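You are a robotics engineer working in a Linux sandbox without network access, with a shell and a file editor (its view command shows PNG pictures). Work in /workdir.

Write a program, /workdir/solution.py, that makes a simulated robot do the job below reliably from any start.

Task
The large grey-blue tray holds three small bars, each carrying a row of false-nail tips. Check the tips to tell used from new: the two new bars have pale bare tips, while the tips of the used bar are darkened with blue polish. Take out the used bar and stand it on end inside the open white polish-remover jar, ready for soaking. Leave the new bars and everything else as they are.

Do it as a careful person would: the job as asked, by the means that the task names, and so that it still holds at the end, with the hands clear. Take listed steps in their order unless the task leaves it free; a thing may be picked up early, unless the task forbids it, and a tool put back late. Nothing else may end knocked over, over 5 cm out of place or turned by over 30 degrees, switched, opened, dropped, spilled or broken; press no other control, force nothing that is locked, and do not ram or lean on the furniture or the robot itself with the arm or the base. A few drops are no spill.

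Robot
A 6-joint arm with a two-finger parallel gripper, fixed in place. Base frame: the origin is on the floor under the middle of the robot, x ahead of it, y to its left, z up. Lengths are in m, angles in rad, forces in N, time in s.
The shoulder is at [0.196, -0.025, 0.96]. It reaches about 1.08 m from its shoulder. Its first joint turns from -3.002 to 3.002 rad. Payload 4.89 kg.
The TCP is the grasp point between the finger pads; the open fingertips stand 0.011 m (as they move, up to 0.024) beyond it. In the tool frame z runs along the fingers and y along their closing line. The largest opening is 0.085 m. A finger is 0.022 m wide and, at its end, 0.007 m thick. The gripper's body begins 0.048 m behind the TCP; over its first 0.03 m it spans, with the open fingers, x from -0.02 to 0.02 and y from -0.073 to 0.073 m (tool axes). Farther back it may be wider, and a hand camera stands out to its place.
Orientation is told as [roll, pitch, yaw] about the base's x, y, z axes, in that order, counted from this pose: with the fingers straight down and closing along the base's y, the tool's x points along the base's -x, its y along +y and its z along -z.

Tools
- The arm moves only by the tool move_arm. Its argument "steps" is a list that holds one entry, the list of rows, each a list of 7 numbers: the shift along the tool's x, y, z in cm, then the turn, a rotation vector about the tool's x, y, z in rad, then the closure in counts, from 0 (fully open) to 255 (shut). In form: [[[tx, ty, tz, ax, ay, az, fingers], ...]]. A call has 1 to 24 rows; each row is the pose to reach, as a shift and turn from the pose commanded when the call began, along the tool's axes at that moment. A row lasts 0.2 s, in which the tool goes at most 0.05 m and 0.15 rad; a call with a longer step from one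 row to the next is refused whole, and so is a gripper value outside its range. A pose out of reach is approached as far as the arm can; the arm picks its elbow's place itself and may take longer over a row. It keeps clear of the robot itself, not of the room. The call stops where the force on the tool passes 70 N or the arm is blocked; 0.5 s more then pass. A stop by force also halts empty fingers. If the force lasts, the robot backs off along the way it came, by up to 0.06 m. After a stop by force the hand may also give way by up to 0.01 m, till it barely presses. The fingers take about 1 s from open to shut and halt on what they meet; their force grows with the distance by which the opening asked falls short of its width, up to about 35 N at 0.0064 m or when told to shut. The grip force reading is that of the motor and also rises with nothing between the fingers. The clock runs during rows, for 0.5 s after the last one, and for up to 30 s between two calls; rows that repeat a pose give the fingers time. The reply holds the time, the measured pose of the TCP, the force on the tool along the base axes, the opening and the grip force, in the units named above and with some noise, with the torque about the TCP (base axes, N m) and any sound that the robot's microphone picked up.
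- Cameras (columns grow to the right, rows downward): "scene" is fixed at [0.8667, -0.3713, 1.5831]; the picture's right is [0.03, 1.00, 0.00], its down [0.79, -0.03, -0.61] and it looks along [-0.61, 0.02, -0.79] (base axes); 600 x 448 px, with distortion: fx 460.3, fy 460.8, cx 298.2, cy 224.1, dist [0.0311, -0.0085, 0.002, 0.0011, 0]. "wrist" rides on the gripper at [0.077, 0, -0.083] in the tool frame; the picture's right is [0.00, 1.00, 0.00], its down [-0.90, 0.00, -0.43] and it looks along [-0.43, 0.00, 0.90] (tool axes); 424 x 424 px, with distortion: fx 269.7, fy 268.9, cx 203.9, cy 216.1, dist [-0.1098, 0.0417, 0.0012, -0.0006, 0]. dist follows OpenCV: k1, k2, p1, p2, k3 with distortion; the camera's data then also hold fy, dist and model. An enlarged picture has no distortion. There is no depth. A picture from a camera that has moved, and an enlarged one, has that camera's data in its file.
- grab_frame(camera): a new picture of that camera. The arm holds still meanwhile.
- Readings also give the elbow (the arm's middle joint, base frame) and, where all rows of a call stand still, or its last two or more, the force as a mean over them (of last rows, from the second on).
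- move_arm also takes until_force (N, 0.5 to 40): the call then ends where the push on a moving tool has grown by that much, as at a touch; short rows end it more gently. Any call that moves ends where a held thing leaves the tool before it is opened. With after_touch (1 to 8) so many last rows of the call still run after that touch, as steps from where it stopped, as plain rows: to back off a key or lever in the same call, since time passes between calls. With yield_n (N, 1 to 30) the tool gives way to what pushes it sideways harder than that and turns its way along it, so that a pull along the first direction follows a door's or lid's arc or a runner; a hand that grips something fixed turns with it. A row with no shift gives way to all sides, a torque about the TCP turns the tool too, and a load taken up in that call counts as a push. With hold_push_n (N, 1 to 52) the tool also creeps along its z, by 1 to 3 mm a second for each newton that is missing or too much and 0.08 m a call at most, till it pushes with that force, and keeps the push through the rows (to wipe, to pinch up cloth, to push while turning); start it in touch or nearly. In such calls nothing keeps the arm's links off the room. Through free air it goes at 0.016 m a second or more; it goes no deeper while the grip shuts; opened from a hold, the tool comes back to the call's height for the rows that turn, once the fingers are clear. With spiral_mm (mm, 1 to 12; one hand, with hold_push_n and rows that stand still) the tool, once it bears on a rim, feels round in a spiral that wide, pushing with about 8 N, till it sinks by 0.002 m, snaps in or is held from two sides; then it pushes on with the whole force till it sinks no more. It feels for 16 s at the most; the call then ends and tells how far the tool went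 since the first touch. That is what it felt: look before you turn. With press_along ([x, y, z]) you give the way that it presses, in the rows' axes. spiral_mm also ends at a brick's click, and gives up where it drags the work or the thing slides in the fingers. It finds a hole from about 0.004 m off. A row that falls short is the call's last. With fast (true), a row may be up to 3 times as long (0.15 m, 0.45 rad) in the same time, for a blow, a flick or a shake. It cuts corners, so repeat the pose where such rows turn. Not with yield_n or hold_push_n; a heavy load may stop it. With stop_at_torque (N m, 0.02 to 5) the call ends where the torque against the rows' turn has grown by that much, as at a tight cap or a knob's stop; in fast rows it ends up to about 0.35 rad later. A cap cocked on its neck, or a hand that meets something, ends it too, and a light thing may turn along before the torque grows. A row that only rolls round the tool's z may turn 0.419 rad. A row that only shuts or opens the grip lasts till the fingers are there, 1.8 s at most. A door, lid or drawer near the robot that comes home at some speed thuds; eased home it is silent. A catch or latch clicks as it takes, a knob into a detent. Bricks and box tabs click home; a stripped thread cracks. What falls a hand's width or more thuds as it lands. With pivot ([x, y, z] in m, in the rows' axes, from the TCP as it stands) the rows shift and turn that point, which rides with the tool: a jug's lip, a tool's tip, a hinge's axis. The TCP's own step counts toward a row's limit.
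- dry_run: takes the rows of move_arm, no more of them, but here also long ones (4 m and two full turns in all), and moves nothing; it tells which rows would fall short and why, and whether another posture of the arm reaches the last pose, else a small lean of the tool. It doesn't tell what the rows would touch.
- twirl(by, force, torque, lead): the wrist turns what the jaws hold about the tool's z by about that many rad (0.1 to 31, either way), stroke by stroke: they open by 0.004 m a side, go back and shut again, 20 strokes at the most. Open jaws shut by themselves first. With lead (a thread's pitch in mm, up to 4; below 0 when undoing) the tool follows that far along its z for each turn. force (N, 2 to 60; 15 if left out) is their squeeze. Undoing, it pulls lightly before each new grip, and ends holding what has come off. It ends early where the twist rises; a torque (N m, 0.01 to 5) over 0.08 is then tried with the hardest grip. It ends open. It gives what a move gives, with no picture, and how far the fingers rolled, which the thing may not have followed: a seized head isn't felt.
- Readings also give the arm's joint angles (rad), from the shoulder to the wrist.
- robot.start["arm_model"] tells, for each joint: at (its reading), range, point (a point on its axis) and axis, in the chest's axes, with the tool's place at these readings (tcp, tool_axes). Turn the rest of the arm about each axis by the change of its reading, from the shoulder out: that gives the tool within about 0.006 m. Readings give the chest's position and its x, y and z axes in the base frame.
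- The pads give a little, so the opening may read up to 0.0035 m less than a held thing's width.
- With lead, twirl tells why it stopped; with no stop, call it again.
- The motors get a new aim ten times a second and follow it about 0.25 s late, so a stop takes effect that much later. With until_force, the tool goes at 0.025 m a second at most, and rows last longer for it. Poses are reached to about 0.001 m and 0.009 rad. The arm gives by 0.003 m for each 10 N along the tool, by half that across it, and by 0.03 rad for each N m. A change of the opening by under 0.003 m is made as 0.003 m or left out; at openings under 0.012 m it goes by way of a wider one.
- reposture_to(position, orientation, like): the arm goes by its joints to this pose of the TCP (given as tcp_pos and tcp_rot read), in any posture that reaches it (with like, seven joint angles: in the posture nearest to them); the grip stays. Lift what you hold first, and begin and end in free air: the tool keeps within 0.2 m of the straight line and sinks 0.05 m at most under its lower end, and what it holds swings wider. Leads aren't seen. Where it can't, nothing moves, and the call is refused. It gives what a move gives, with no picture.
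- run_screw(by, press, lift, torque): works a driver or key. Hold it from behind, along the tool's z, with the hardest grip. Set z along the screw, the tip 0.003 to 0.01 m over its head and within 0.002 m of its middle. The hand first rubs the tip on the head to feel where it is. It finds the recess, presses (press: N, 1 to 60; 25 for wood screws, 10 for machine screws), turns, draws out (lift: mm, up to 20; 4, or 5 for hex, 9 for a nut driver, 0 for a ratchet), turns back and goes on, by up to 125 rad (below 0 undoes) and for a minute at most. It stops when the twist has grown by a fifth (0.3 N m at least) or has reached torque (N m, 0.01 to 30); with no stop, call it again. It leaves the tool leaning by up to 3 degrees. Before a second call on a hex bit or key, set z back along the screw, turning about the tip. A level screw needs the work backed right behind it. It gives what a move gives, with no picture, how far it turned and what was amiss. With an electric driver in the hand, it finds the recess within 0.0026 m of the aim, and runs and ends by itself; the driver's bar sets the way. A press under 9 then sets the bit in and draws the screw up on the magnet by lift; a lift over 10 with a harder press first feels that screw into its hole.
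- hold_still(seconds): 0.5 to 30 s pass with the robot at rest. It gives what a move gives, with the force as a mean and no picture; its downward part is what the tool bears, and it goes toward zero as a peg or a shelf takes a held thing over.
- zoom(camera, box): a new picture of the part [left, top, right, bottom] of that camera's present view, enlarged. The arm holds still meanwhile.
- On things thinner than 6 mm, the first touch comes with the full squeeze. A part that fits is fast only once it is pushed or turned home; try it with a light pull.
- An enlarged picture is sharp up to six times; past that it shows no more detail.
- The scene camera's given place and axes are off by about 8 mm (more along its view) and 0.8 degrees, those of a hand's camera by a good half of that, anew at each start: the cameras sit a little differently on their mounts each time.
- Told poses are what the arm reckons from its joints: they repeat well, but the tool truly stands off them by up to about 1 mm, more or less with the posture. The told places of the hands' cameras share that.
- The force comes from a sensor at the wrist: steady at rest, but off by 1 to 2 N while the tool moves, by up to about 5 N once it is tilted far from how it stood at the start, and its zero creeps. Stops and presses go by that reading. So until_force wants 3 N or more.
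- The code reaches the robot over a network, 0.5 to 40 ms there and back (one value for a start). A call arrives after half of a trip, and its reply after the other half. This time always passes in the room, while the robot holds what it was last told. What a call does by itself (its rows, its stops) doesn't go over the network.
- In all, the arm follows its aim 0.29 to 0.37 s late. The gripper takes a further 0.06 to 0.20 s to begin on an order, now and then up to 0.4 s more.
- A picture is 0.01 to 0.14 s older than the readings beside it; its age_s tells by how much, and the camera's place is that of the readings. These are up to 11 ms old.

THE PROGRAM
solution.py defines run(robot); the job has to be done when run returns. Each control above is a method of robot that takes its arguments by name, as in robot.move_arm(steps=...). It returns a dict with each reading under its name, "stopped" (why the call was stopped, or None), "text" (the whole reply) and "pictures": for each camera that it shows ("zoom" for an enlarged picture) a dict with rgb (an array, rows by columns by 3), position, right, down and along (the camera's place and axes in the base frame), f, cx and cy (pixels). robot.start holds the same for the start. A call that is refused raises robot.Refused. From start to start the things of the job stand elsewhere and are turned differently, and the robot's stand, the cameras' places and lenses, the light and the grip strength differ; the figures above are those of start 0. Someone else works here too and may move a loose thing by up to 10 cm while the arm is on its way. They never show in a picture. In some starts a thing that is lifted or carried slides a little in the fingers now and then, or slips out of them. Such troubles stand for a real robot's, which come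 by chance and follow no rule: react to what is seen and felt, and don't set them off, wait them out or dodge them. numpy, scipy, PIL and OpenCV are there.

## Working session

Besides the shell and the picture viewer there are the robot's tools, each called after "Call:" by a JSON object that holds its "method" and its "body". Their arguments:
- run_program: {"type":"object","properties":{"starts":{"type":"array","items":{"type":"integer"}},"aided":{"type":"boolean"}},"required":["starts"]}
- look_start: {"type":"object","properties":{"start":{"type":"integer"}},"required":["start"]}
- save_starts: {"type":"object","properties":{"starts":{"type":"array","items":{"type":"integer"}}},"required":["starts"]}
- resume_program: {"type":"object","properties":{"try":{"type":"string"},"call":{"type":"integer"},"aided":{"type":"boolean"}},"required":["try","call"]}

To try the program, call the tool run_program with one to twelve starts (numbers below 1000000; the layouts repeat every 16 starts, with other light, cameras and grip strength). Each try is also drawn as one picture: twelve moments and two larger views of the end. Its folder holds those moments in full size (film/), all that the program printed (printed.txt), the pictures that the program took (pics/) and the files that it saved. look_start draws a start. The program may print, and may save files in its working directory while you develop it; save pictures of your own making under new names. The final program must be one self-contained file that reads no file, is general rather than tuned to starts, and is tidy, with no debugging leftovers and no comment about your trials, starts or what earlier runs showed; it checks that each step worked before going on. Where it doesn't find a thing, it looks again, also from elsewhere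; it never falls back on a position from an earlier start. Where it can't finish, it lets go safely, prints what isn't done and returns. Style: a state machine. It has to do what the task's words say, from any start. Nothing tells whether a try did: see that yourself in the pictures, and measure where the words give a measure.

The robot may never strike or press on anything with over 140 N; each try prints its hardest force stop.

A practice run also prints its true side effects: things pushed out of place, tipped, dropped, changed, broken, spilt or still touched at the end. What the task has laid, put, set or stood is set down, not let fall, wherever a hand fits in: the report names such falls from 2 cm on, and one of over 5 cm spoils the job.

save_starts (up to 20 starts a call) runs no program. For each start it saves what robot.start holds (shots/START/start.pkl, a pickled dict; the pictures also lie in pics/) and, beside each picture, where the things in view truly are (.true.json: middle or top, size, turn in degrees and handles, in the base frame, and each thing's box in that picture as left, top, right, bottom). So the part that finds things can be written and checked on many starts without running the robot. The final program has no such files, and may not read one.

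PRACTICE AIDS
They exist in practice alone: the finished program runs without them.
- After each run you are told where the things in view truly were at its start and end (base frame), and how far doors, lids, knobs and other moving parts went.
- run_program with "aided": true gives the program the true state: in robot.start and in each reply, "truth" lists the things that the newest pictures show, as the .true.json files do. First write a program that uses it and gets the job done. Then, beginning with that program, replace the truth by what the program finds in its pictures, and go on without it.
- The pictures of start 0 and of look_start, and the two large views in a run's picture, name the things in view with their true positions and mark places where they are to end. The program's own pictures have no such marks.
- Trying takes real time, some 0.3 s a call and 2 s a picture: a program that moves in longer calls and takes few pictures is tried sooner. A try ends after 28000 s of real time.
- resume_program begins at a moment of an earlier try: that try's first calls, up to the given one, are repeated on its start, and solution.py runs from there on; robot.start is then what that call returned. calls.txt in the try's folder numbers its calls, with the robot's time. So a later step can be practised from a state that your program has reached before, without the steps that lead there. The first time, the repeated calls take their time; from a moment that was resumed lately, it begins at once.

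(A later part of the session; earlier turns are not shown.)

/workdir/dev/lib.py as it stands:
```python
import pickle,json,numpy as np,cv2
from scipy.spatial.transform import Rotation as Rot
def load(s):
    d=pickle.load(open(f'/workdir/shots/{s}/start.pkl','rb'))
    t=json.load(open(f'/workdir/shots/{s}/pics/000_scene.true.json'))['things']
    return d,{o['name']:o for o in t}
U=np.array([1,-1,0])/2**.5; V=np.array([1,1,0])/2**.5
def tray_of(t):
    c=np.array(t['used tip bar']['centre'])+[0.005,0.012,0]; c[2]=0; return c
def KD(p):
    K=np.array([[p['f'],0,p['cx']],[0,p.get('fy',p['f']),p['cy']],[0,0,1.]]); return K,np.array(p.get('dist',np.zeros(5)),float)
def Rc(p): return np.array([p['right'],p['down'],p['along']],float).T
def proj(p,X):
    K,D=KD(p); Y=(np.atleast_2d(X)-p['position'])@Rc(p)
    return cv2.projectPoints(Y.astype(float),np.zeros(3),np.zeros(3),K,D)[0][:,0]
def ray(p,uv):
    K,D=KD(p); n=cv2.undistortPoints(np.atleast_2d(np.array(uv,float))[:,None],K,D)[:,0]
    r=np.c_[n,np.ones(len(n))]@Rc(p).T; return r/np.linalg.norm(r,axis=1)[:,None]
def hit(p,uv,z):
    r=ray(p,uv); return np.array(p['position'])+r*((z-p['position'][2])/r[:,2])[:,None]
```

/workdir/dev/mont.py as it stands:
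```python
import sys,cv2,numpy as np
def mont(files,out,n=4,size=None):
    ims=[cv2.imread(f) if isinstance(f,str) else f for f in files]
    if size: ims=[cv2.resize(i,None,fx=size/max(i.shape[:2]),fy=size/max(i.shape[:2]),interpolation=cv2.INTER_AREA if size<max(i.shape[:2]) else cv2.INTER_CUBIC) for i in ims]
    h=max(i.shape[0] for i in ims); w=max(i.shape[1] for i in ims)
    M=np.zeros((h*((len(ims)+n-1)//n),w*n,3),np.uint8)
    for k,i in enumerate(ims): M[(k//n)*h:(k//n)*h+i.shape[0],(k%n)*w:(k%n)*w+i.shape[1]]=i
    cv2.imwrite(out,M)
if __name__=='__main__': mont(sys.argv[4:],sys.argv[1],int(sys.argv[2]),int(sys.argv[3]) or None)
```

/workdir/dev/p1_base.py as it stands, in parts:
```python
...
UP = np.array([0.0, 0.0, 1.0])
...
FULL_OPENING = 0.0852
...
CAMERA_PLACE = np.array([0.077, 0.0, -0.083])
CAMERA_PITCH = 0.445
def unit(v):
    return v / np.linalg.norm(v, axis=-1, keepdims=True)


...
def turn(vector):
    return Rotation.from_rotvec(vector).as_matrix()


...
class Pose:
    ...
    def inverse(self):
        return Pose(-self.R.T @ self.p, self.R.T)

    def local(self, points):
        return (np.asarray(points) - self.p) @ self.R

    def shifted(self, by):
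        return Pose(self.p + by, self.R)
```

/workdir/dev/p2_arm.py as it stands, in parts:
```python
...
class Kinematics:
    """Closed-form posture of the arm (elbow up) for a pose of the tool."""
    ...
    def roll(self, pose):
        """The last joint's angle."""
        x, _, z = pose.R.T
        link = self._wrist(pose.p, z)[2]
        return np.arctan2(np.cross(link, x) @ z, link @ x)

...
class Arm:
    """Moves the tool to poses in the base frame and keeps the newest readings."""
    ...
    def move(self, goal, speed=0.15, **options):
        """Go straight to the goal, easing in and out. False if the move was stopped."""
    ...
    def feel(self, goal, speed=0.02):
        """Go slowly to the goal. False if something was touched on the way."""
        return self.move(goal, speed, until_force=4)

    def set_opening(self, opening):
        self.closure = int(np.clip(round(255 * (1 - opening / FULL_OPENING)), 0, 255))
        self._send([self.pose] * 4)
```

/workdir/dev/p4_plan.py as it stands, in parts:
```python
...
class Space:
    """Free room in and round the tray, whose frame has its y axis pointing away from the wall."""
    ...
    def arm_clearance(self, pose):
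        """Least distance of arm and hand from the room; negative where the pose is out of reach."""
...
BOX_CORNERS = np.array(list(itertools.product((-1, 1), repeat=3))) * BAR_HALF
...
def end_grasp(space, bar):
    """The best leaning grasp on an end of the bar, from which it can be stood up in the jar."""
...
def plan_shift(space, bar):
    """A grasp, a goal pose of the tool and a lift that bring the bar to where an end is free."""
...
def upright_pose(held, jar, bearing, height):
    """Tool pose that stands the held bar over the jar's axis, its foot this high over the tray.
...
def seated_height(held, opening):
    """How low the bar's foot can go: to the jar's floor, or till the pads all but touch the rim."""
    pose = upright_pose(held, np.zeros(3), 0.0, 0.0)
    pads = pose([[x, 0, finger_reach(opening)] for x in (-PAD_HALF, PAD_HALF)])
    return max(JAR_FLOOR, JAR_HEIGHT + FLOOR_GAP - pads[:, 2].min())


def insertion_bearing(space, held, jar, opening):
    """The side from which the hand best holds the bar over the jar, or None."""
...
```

```bash
cd /workdir; cat > dev/aided.py <<'E'
import pickle
U=np.array([1,-1,0])/2**.5; V=np.array([1,1,0])/2**.5
CAMERA_MOUNT=Pose(CAMERA_PLACE,np.column_stack([[0,1,0],[-np.cos(CAMERA_PITCH),0,-np.sin(CAMERA_PITCH)],[-np.sin(CAMERA_PITCH),0,np.cos(CAMERA_PITCH)]]))
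def view_pose(eye,aim,top):
    along=unit(aim-eye); down=-unit(top-along*(top@along))
    cam=Pose(eye,np.column_stack([np.cross(down,along),down,along])@turn([-0.15,0,0]))
    return cam*CAMERA_MOUNT.inverse()
def clutter_truth():
    h=np.zeros_like(Space.X)
    for u,v,a,b,z in [(-.123,.076,.015,.025,.05),(-.127,-.052,.01,.01,.074),(.095,.058,.046,.013,.018),(.095,-.052,.046,.013,.018)]:
        h[(abs(Space.X-u)<a+.002)&(abs(Space.Y-v)<b+.002)]=z
    return h
def run(robot):
    log=[]
    try: run2(robot,log)
    finally: pickle.dump(log,open('log.pkl','wb'))
def run2(robot,log):
    a=Arm(robot); K=a.kinematics; T={}
    def upd(o):
        for x in o.get('truth',[]): T[x['name']]=x
    upd(robot.start); log.append(('start',robot.start,None,dict(T)))
    c=np.array(T['used tip bar']['centre'])+[0.005,0.012,0]; c[2]=.846
    tray=Pose(c,np.c_[U,V,UP])
    def tbar():
        t=T['used tip bar']; return Pose(np.array(t['centre'])-[0,0,.003],turn(UP*np.radians(t['yaw'])))
    def tjar(): return np.array(T['remover jar']['top'])-[0,0,.004]
    def shot(tag,cam='wrist',pts=None):
        if pts is None: o=robot.grab_frame(camera=cam)
        else:
            p=robot.start['pictures']['scene']
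            P,f,cc,sz=(Pose(p['position'],np.c_[p['right'],p['down'],p['along']]),p['f'],[p['cx'],p['cy']],[600,448]) if cam=='scene' else (a.pose*CAMERA_MOUNT,265,[204,216],[424,424])
            Y=P.local(pts); q=np.clip(Y[:,:2]/Y[:,2:]*f+cc,0,sz)
            try: o=robot.zoom(camera=cam,box=[*map(int,q.min(0)),*map(int,q.max(0))])
            except robot.Refused as e: print(tag,e); return
        upd(o); log.append((tag,o,(a.pose.p,a.pose.R,a.opening),dict(T)))
    jarpts=lambda: tjar()+[[x,y,z] for x in(-.028,.028) for y in (-.028,.028) for z in (.04,.09)]
    barpts=lambda b: b(BOX_CORNERS*[1.15,1.5,2.5])
    def state(tag):
        b=T['used tip bar']; print(tag,'open %.4f'%a.opening,'stop',a.stopped and a.stopped[:70],'bar',np.round(tray.local(b['centre']),3),'intool',np.round(a.pose.local(b['centre']),3),b['yaw'],b['tilt'],b['size'],'jar',np.round(tray.local(tjar())[:2],3) if 'remover jar' in T else None)
    shot('scenebar','scene',tbar().p+[[x,y,z] for x in(-.06,.06) for y in (-.06,.06) for z in (0,.02)])
    q=tray.local(a.pose.p)
    if q[1]<-0.08:
        a.move(Pose(tray([q[0]-.035,q[1],q[2]]),a.pose.R)); a.move(Pose(tray([q[0]-.035,.03,q[2]]),a.pose.R))
    sp=Space(tray,K)
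    for k,(eye,top) in enumerate([((0,.15,.31),V),((-.13,.05,.31),-U),((.11,.05,.31),-V),((0,0,.32),-V)]):
        P=view_pose(tray(eye),tray([0,0,0]),top); print('view',np.round(tray.local(P.p),3),round(sp.arm_clearance(P),3),round(K.roll(P),2))
        a.move(P); shot(f'view{k}'); shot(f'view{k}bar',pts=barpts(tbar()))
        if 'remover jar' in T: shot(f'view{k}jar',pts=jarpts())
        state(f'view{k}')
    over=a.pose
    for attempt in range(4):
        bar,jar=tbar(),tjar(); sp=Space(tray,K,jar,clutter_truth())
        if T['used tip bar']['tilt']>5: print('not flat'); shot('odd'); shot('oddbar',pts=barpts(tbar())); return
        g=end_grasp(sp,bar); shift=None
        if g.rating<1:
            shift=plan_shift(sp,bar)
            if not shift: print('no plan'); return
            g=shift[0]
        a.closure=int(255*(1-g.opening/FULL_OPENING))
        a.move(g.tool.shifted(.1*UP)); shot('above'); shot('abovebar',pts=barpts(tbar())); state('above')
        if np.linalg.norm(tbar().p-bar.p)>.003 or np.linalg.norm(tjar()-jar)>.003: print('MOVED'); continue
        a.move(g.tool.shifted(.015*UP)); shot('near'); state('near')
        a.feel(g.tool); shot('at'); state('at')
        a.set_opening(0); shot('shut'); state('shut')
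        held=a.pose.inverse()*bar
        if shift:
            ok=a.move(g.tool.shifted(shift[2]*UP),.05); shot('slift'); state('slift')
            a.move(shift[1].shifted(shift[2]*UP),.05); shot('scarry'); state('scarry'); a.feel(shift[1]); a.set_opening(g.opening); a.move(a.pose.shifted(.1*UP)); shot('shifted'); state('shifted')
            continue
        ok=a.move(a.pose.shifted(.04*UP),.08); shot('lift'); state('lift')
        b=insertion_bearing(sp,held,jar,.026)
        if ok:
            ok=a.move(a.pose.shifted(.14*UP),.1); shot('lift2'); state('lift2')
        if ok:
            ok=a.move(upright_pose(held,jar,b,.115),.1); shot('up'); shot('upbar',pts=barpts(a.pose*held)); shot('upjar',pts=jarpts()); state('up')
        if ok:
            ok=a.move(upright_pose(held,tjar(),b,.09),.05); shot('hover'); shot('hoverbar',pts=barpts(a.pose*held)); shot('hoverjar',pts=jarpts()); state('hover')
            shot('hoverscene','scene',tjar()+[[x,y,z] for x in(-.05,.05) for y in (-.05,.05) for z in (0,.2)])
        if not ok or a.opening<.015:
            print('LOST'); a.closure=0; a.move(Pose(a.pose.p+[0,0,.03],a.pose.R)); a.move(over); shot('lost'); shot('lostbar',pts=barpts(tbar())); state('lost'); continue
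        off=(a.pose*held)([0,0,.003])-np.array(T['used tip bar']['centre']); print('slid',np.round(off,4))
        off[2]=0
        a.feel(upright_pose(held,tjar()+off,b,.06)); shot('half'); state('half')
        a.feel(upright_pose(held,tjar()+off,b,seated_height(held,.026))); shot('in'); state('in')
        a.set_opening(.04); shot('released'); state('released')
        a.move(a.pose.shifted(.03*UP-.03*a.pose.R[:,2]),.05); a.move(a.pose.shifted(.07*UP)); shot('end'); shot('endjar',pts=jarpts()); state('end')
        return
E
cat dev/p1_base.py dev/p2_arm.py dev/p4_plan.py dev/aided.py > solution.py
```

```text
(no output)
```

Call:
{"method": "run_program", "body": {"starts": [0,1], "aided": true}}

```text
start 0: the program crashed; ended at 21 s after 14 calls; force stops 0; side effects: none; picture: runs/005_start0/film.png
truly, at the start (base frame, m): used tip bar middle [0.608, -0.452, 0.855], turned 45.0 degrees; remover jar top [0.603, -0.376, 0.85], turned 135.0 degrees; lipstick cap middle [0.487, -0.387, 0.898], turned -45.0 degrees; lipstick middle [0.487, -0.387, 0.879], turned -45.0 degrees
truly, at the end (base frame, m): used tip bar middle [0.608, -0.452, 0.855], turned 45.0 degrees; remover jar top [0.603, -0.376, 0.85], turned 135.0 degrees; bare tip bar middle [0.721, -0.466, 0.855], turned -45.0 degrees; nail remover jar middle [0.603, -0.376, 0.886], turned 135.0 degrees; plastic tray middle [0.613, -0.44, 0.862], turned -45.0 degrees; bare tip bar middle [0.644, -0.544, 0.855], turned -45.0 degrees; powder case middle [0.58, -0.3, 0.871], turned -45.0 degrees; lipstick cap middle [0.487, -0.387, 0.898], turned -45.0 degrees; lipstick middle [0.487, -0.387, 0.879], turned -45.0 degrees; plastic mug middle [0.898, -0.462, 0.848],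 turned 125.0 degrees; face mask box middle [0.909, -0.371, 0.824], turned -51.0 degrees; lid middle [0.665, -0.707, 0.852], turned -45.0 degrees
view [0.    0.061 0.24 ] 0.089 1.63
view0 open 0.0852 stop None bar [ 0.005 -0.012  0.009] intool [-0.036  0.005  0.24 ] 45.0 0 [0.092, 0.026, 0.018] jar [-0.052  0.038]
view [-0.045  0.038  0.236] 0.081 0.02
view1 open 0.0852 stop None bar [ 0.005 -0.012  0.009] intool [-0.027 -0.013  0.236] 45.0 0 [0.092, 0.026, 0.018] jar [-0.052  0.038]
view [0.074 0.084 0.208] -1.0 -1.41
Traceback (most recent call last):
  File "solution.py", line 430, in run
    try: run2(robot,log)
         ~~~~^^^^^^^^^^^
  File "solution.py", line 462, in run2
    a.move(P); shot(f'view{k}'); shot(f'view{k}bar',pts=barpts(tbar()))
    ~~~~~~^^^
  File "solution.py", line 206, in move
    return all(self._send(way[k:k + self.MAX_ROWS], **options)
  File "solution.py", line 206, in <genexpr>
    return all(self._send(way[k:k + self.MAX_ROWS], **options)
               ~~~~~~~~~~^^^^^^^^^^^^^^^^^^^^^^^^^^^^^^^^^^^^^
  File "solution.py", line 193, in _send
    self._read(self.robot.move_arm(steps=[rows], **options))
               ~~~~~~~~~~~~~~~~~~~^^^^^^^^^^^^^^^^^^^^^^^^^
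Refused: row 1 steps farther than a row can; nothing moved

start 1: the program ran to its end; ended at 55 s after 52 calls; force stops 0; side effects: none; picture: runs/005_start1/film.png
truly, at the start (base frame, m): used tip bar middle [0.502, -0.417, 0.855], turned 45.0 degrees; remover jar top [0.421, -0.397, 0.85], turned -55.0 degrees; powder case middle [0.474, -0.264, 0.871], turned -45.0 degrees; lipstick cap middle [0.38, -0.352, 0.898], turned -45.0 degrees; nail remover jar middle [0.421, -0.397, 0.886], turned -55.0 degrees; lipstick middle [0.38, -0.352, 0.879], turned -45.0 degrees; plastic tray middle [0.507, -0.405, 0.862], turned -45.0 degrees; bare tip bar middle [0.615, -0.431, 0.855], turned -45.0 degrees; bare tip bar middle [0.537, -0.509, 0.855], turned -45.0 degrees
truly, at the end (base frame, m): used tip bar middle [0.422, -0.396, 0.896], turned 108.0 degrees; remover jar top [0.421, -0.397, 0.85], turned -55.0 degrees; lipstick cap middle [0.38, -0.352, 0.898], turned -45.0 degrees; nail remover jar middle [0.421, -0.397, 0.886], turned -55.0 degrees; lipstick middle [0.38, -0.352, 0.879], turned -45.0 degrees; powder case middle [0.474, -0.264, 0.871], turned -45.0 degrees; plastic tray middle [0.507, -0.405, 0.862], turned -45.0 degrees; bare tip bar middle [0.537, -0.509, 0.855], turned -45.0 degrees; bare tip bar middle [0.615, -0.431, 0.855], turned -45.0 degrees; lid middle [0.559, -0.672, 0.852], turned -45.0 degrees
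view [0.    0.061 0.24 ] 0.123 1.56
view0 open 0.0851 stop None bar [ 0.005 -0.012  0.009] intool [-0.037  0.004  0.239] 45.0 0 [0.092, 0.026, 0.018] jar [-0.066 -0.055]
view [-0.045  0.038  0.236] 0.105 -0.07
view1 open 0.0851 stop None bar [ 0.005 -0.012  0.009] intool [-0.028 -0.013  0.236] 45.0 0 [0.092, 0.026, 0.018] jar [-0.066 -0.055]
view [0.074 0.084 0.208] 0.05 -1.46
view2 open 0.0851 stop None bar [ 0.005 -0.012  0.009] intool [-0.005 -0.001  0.231] 45.0 0 [0.092, 0.026, 0.018] jar [-0.066 -0.055]
view [-0.     0.05   0.218] 0.129 -1.54
view3 open 0.0851 stop None bar [ 0.005 -0.012  0.009] intool [-0.001 -0.005  0.218] 45.0 0 [0.092, 0.026, 0.018] jar [-0.066 -0.055]
above open 0.0375 stop None bar [ 0.005 -0.012  0.009] intool [-0.031  0.001  0.124] 45.0 0 [0.092, 0.026, 0.018] jar [-0.066 -0.055]
near open 0.0375 stop None bar [ 0.005 -0.012  0.009] intool [ 0.019 -0.     0.055] 45.0 0 [0.092, 0.026, 0.018] jar [-0.066 -0.055]
at open 0.0375 stop None bar [ 0.005 -0.012  0.009] intool [ 0.028 -0.     0.043] 45.0 0 [0.092, 0.026, 0.018] jar [-0.066 -0.055]
shut open 0.0260 stop None bar [ 0.005 -0.012  0.009] intool [ 0.028 -0.     0.043] 45.0 0 [0.092, 0.026, 0.018] jar [-0.066 -0.055]
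lift open 0.0260 stop None bar [ 0.005 -0.012  0.049] intool [ 0.028 -0.     0.043] 45.0 0 [0.092, 0.026, 0.018] jar [-0.066 -0.055]
lift2 open 0.0260 stop None bar [ 0.005 -0.012  0.189] intool [ 0.028 -0.001  0.043] 45.0 0 [0.092, 0.026, 0.018] jar [-0.066 -0.055]
up open 0.0260 stop None bar [-0.066 -0.054  0.161] intool [ 0.027 -0.     0.043] -170.0 90 [0.092, 0.026, 0.018] jar [-0.066 -0.055]
hover open 0.0260 stop None bar [-0.068 -0.054  0.137] intool [ 0.027 -0.001  0.043] -171.0 90 [0.092, 0.026, 0.018] jar [-0.066 -0.055]
slid [ 0.0003  0.     -0.0004]
half open 0.0260 stop None bar [-0.068 -0.054  0.106] intool [ 0.028 -0.     0.043] -3.0 90 [0.092, 0.026, 0.018] jar [-0.066 -0.055]
in open 0.0260 stop None bar [-0.066 -0.054  0.057] intool [ 0.027 -0.     0.043] -4.0 90 [0.092, 0.026, 0.018] jar [-0.066 -0.055]
released open 0.0400 stop None bar [-0.066 -0.054  0.05 ] intool [ 0.033 -0.     0.047] 108.0 90 [0.092, 0.026, 0.018] jar [-0.066 -0.055]
end open 0.0400 stop None bar [-0.066 -0.054  0.05 ] intool [0.113 0.    0.137] 108.0 90 [0.092, 0.026, 0.018] jar [-0.066 -0.055]
```

View /workdir/runs/005_start1/film.png

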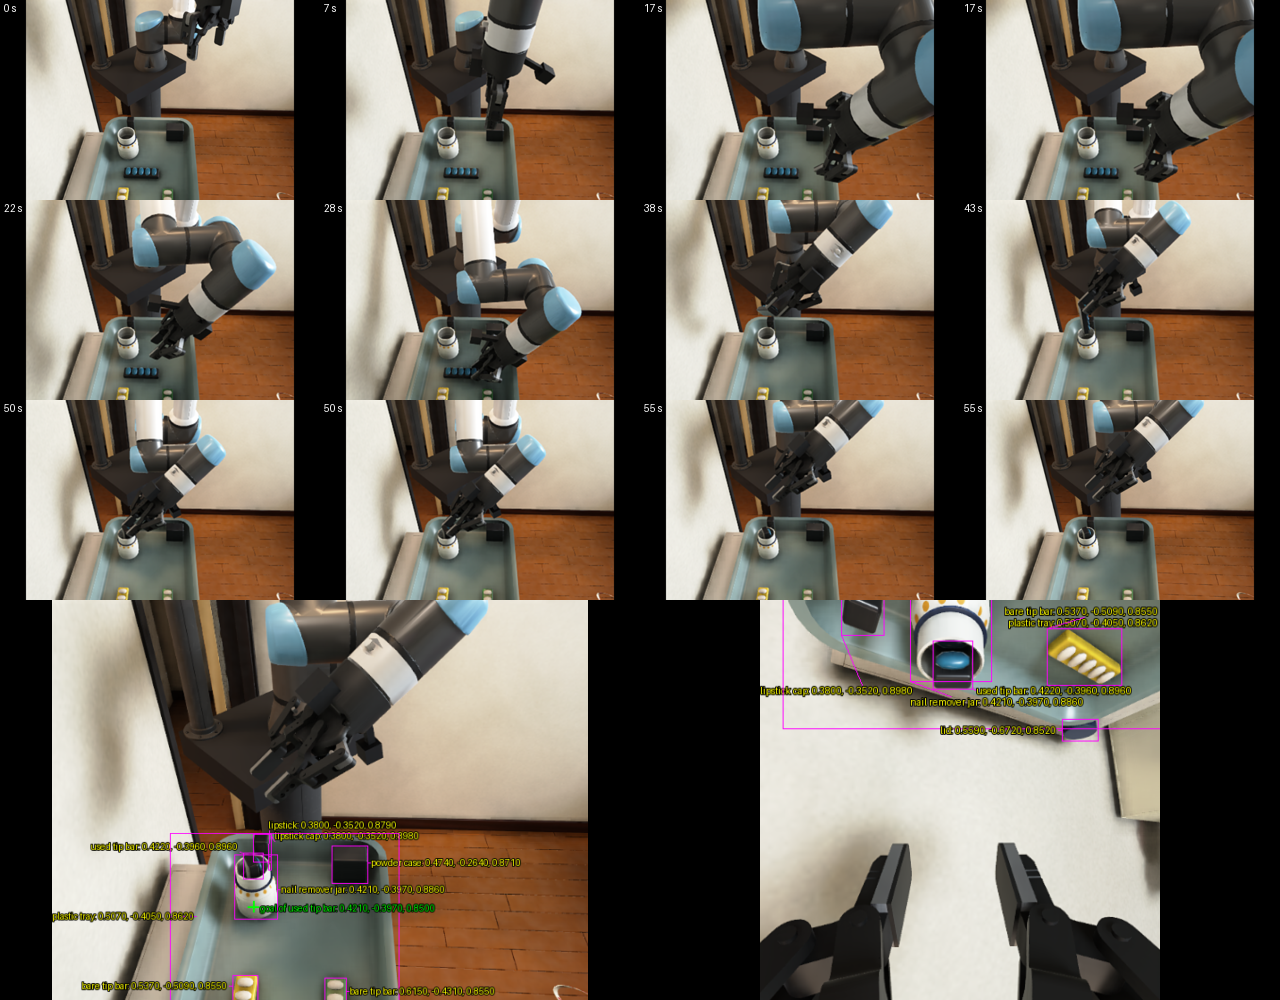

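```bash
cd /workdir; cat > dev/show.py <<'E'
import sys,pickle,cv2,re
from mont import mont
def show(run,pat,n=6,size=320,out='/tmp/a.png'):
    ims=[]
    for r in run.split(','):
      for tag,o,a,T in pickle.load(open(f'/workdir/runs/{r}/log.pkl','rb')):
        if re.search(pat,tag):
            for k,p in o['pictures'].items():
                im=p['rgb'][...,::-1].copy(); cv2.putText(im,r.split('start')[-1]+' '+tag,(4,20),0,.7,(0,0,255),2); ims.append(im)
    mont(ims,out,n,size)
if __name__=='__main__': show(sys.argv[1],sys.argv[2],int(sys.argv[3]),int(sys.argv[4]))
E
cd dev; python3 show.py 005_start1 '^(view.$|above|near|at|shut|lift|up|hover|half|in|rel|end)' 6 320
```

```text
(no output)
```

View /tmp/a.png

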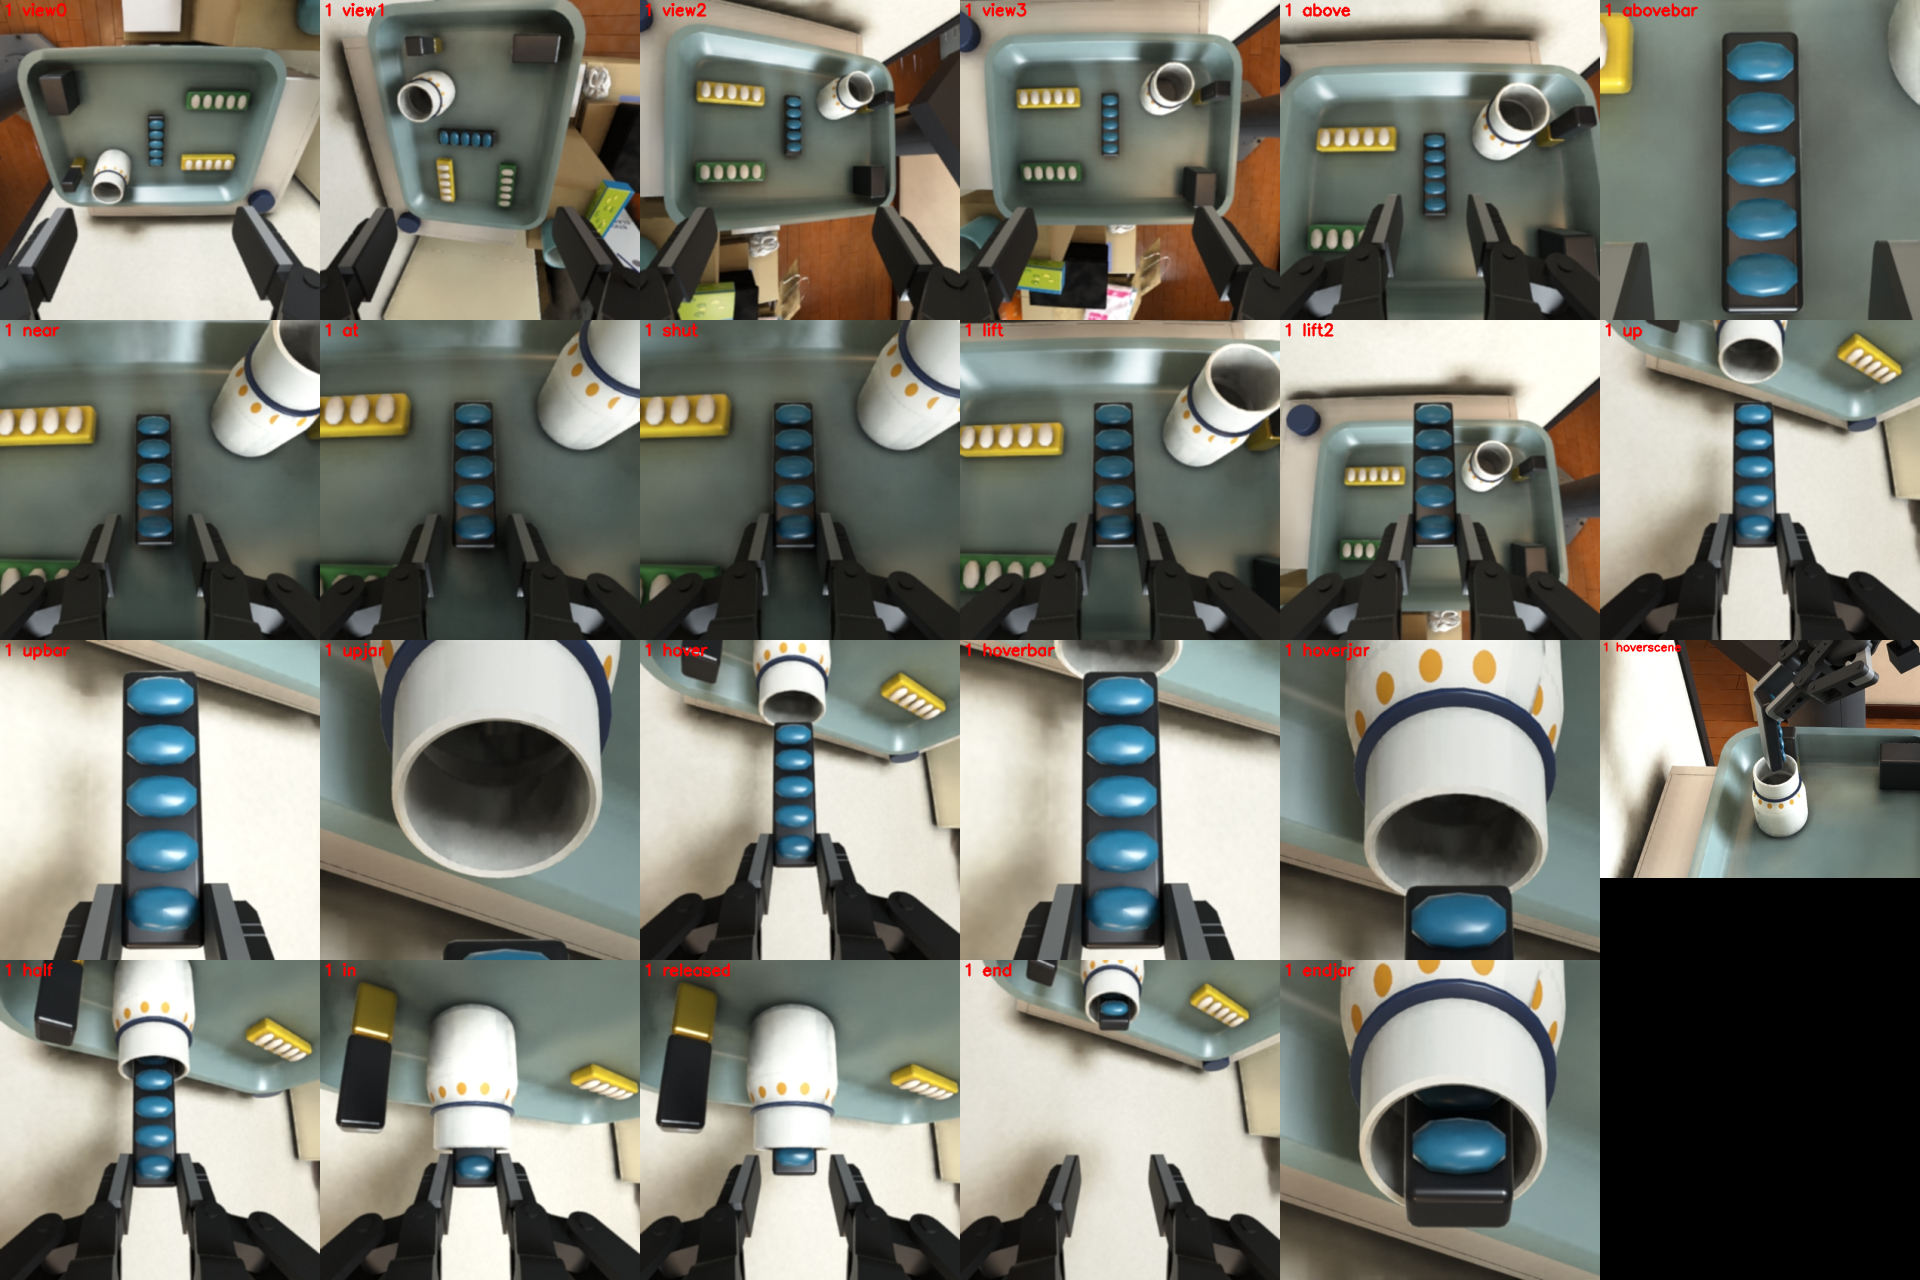

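```bash
cd /workdir; sed -i 's/((.11,.05,.31),-V),((0,0,.32),-V)/((.045,-.03,.29),-V),((-.06,-.01,.31),-V)/' dev/aided.py; cat dev/p1_base.py dev/p2_arm.py dev/p4_plan.py dev/aided.py > solution.py; cd dev; python3 -c "
exec(open('../solution.py').read())
from lib import load,tray_of
for s in (0,1,2,4,7):
    d,t=load(s); c=tray_of(t); tray=Pose(c+[0,0,.846],np.c_[U,V,UP]); K=Kinematics(d); sp=Space(tray,K)
    print([round(float(sp.arm_clearance(view_pose(tray(eye),tray([0,0,0]),top))),3) for eye,top in [((0,.15,.31),V),((-.13,.05,.31),-U),((.045,-.03,.29),-V),((-.06,-.01,.31),-V)]])
"
```

```text
[0.089, 0.081, 0.084, 0.088]
[0.123, 0.105, 0.104, 0.126]
[0.085, 0.079, 0.082, 0.082]
[0.123, 0.104, 0.103, 0.126]
[0.13, 0.113, 0.11, 0.137]
```

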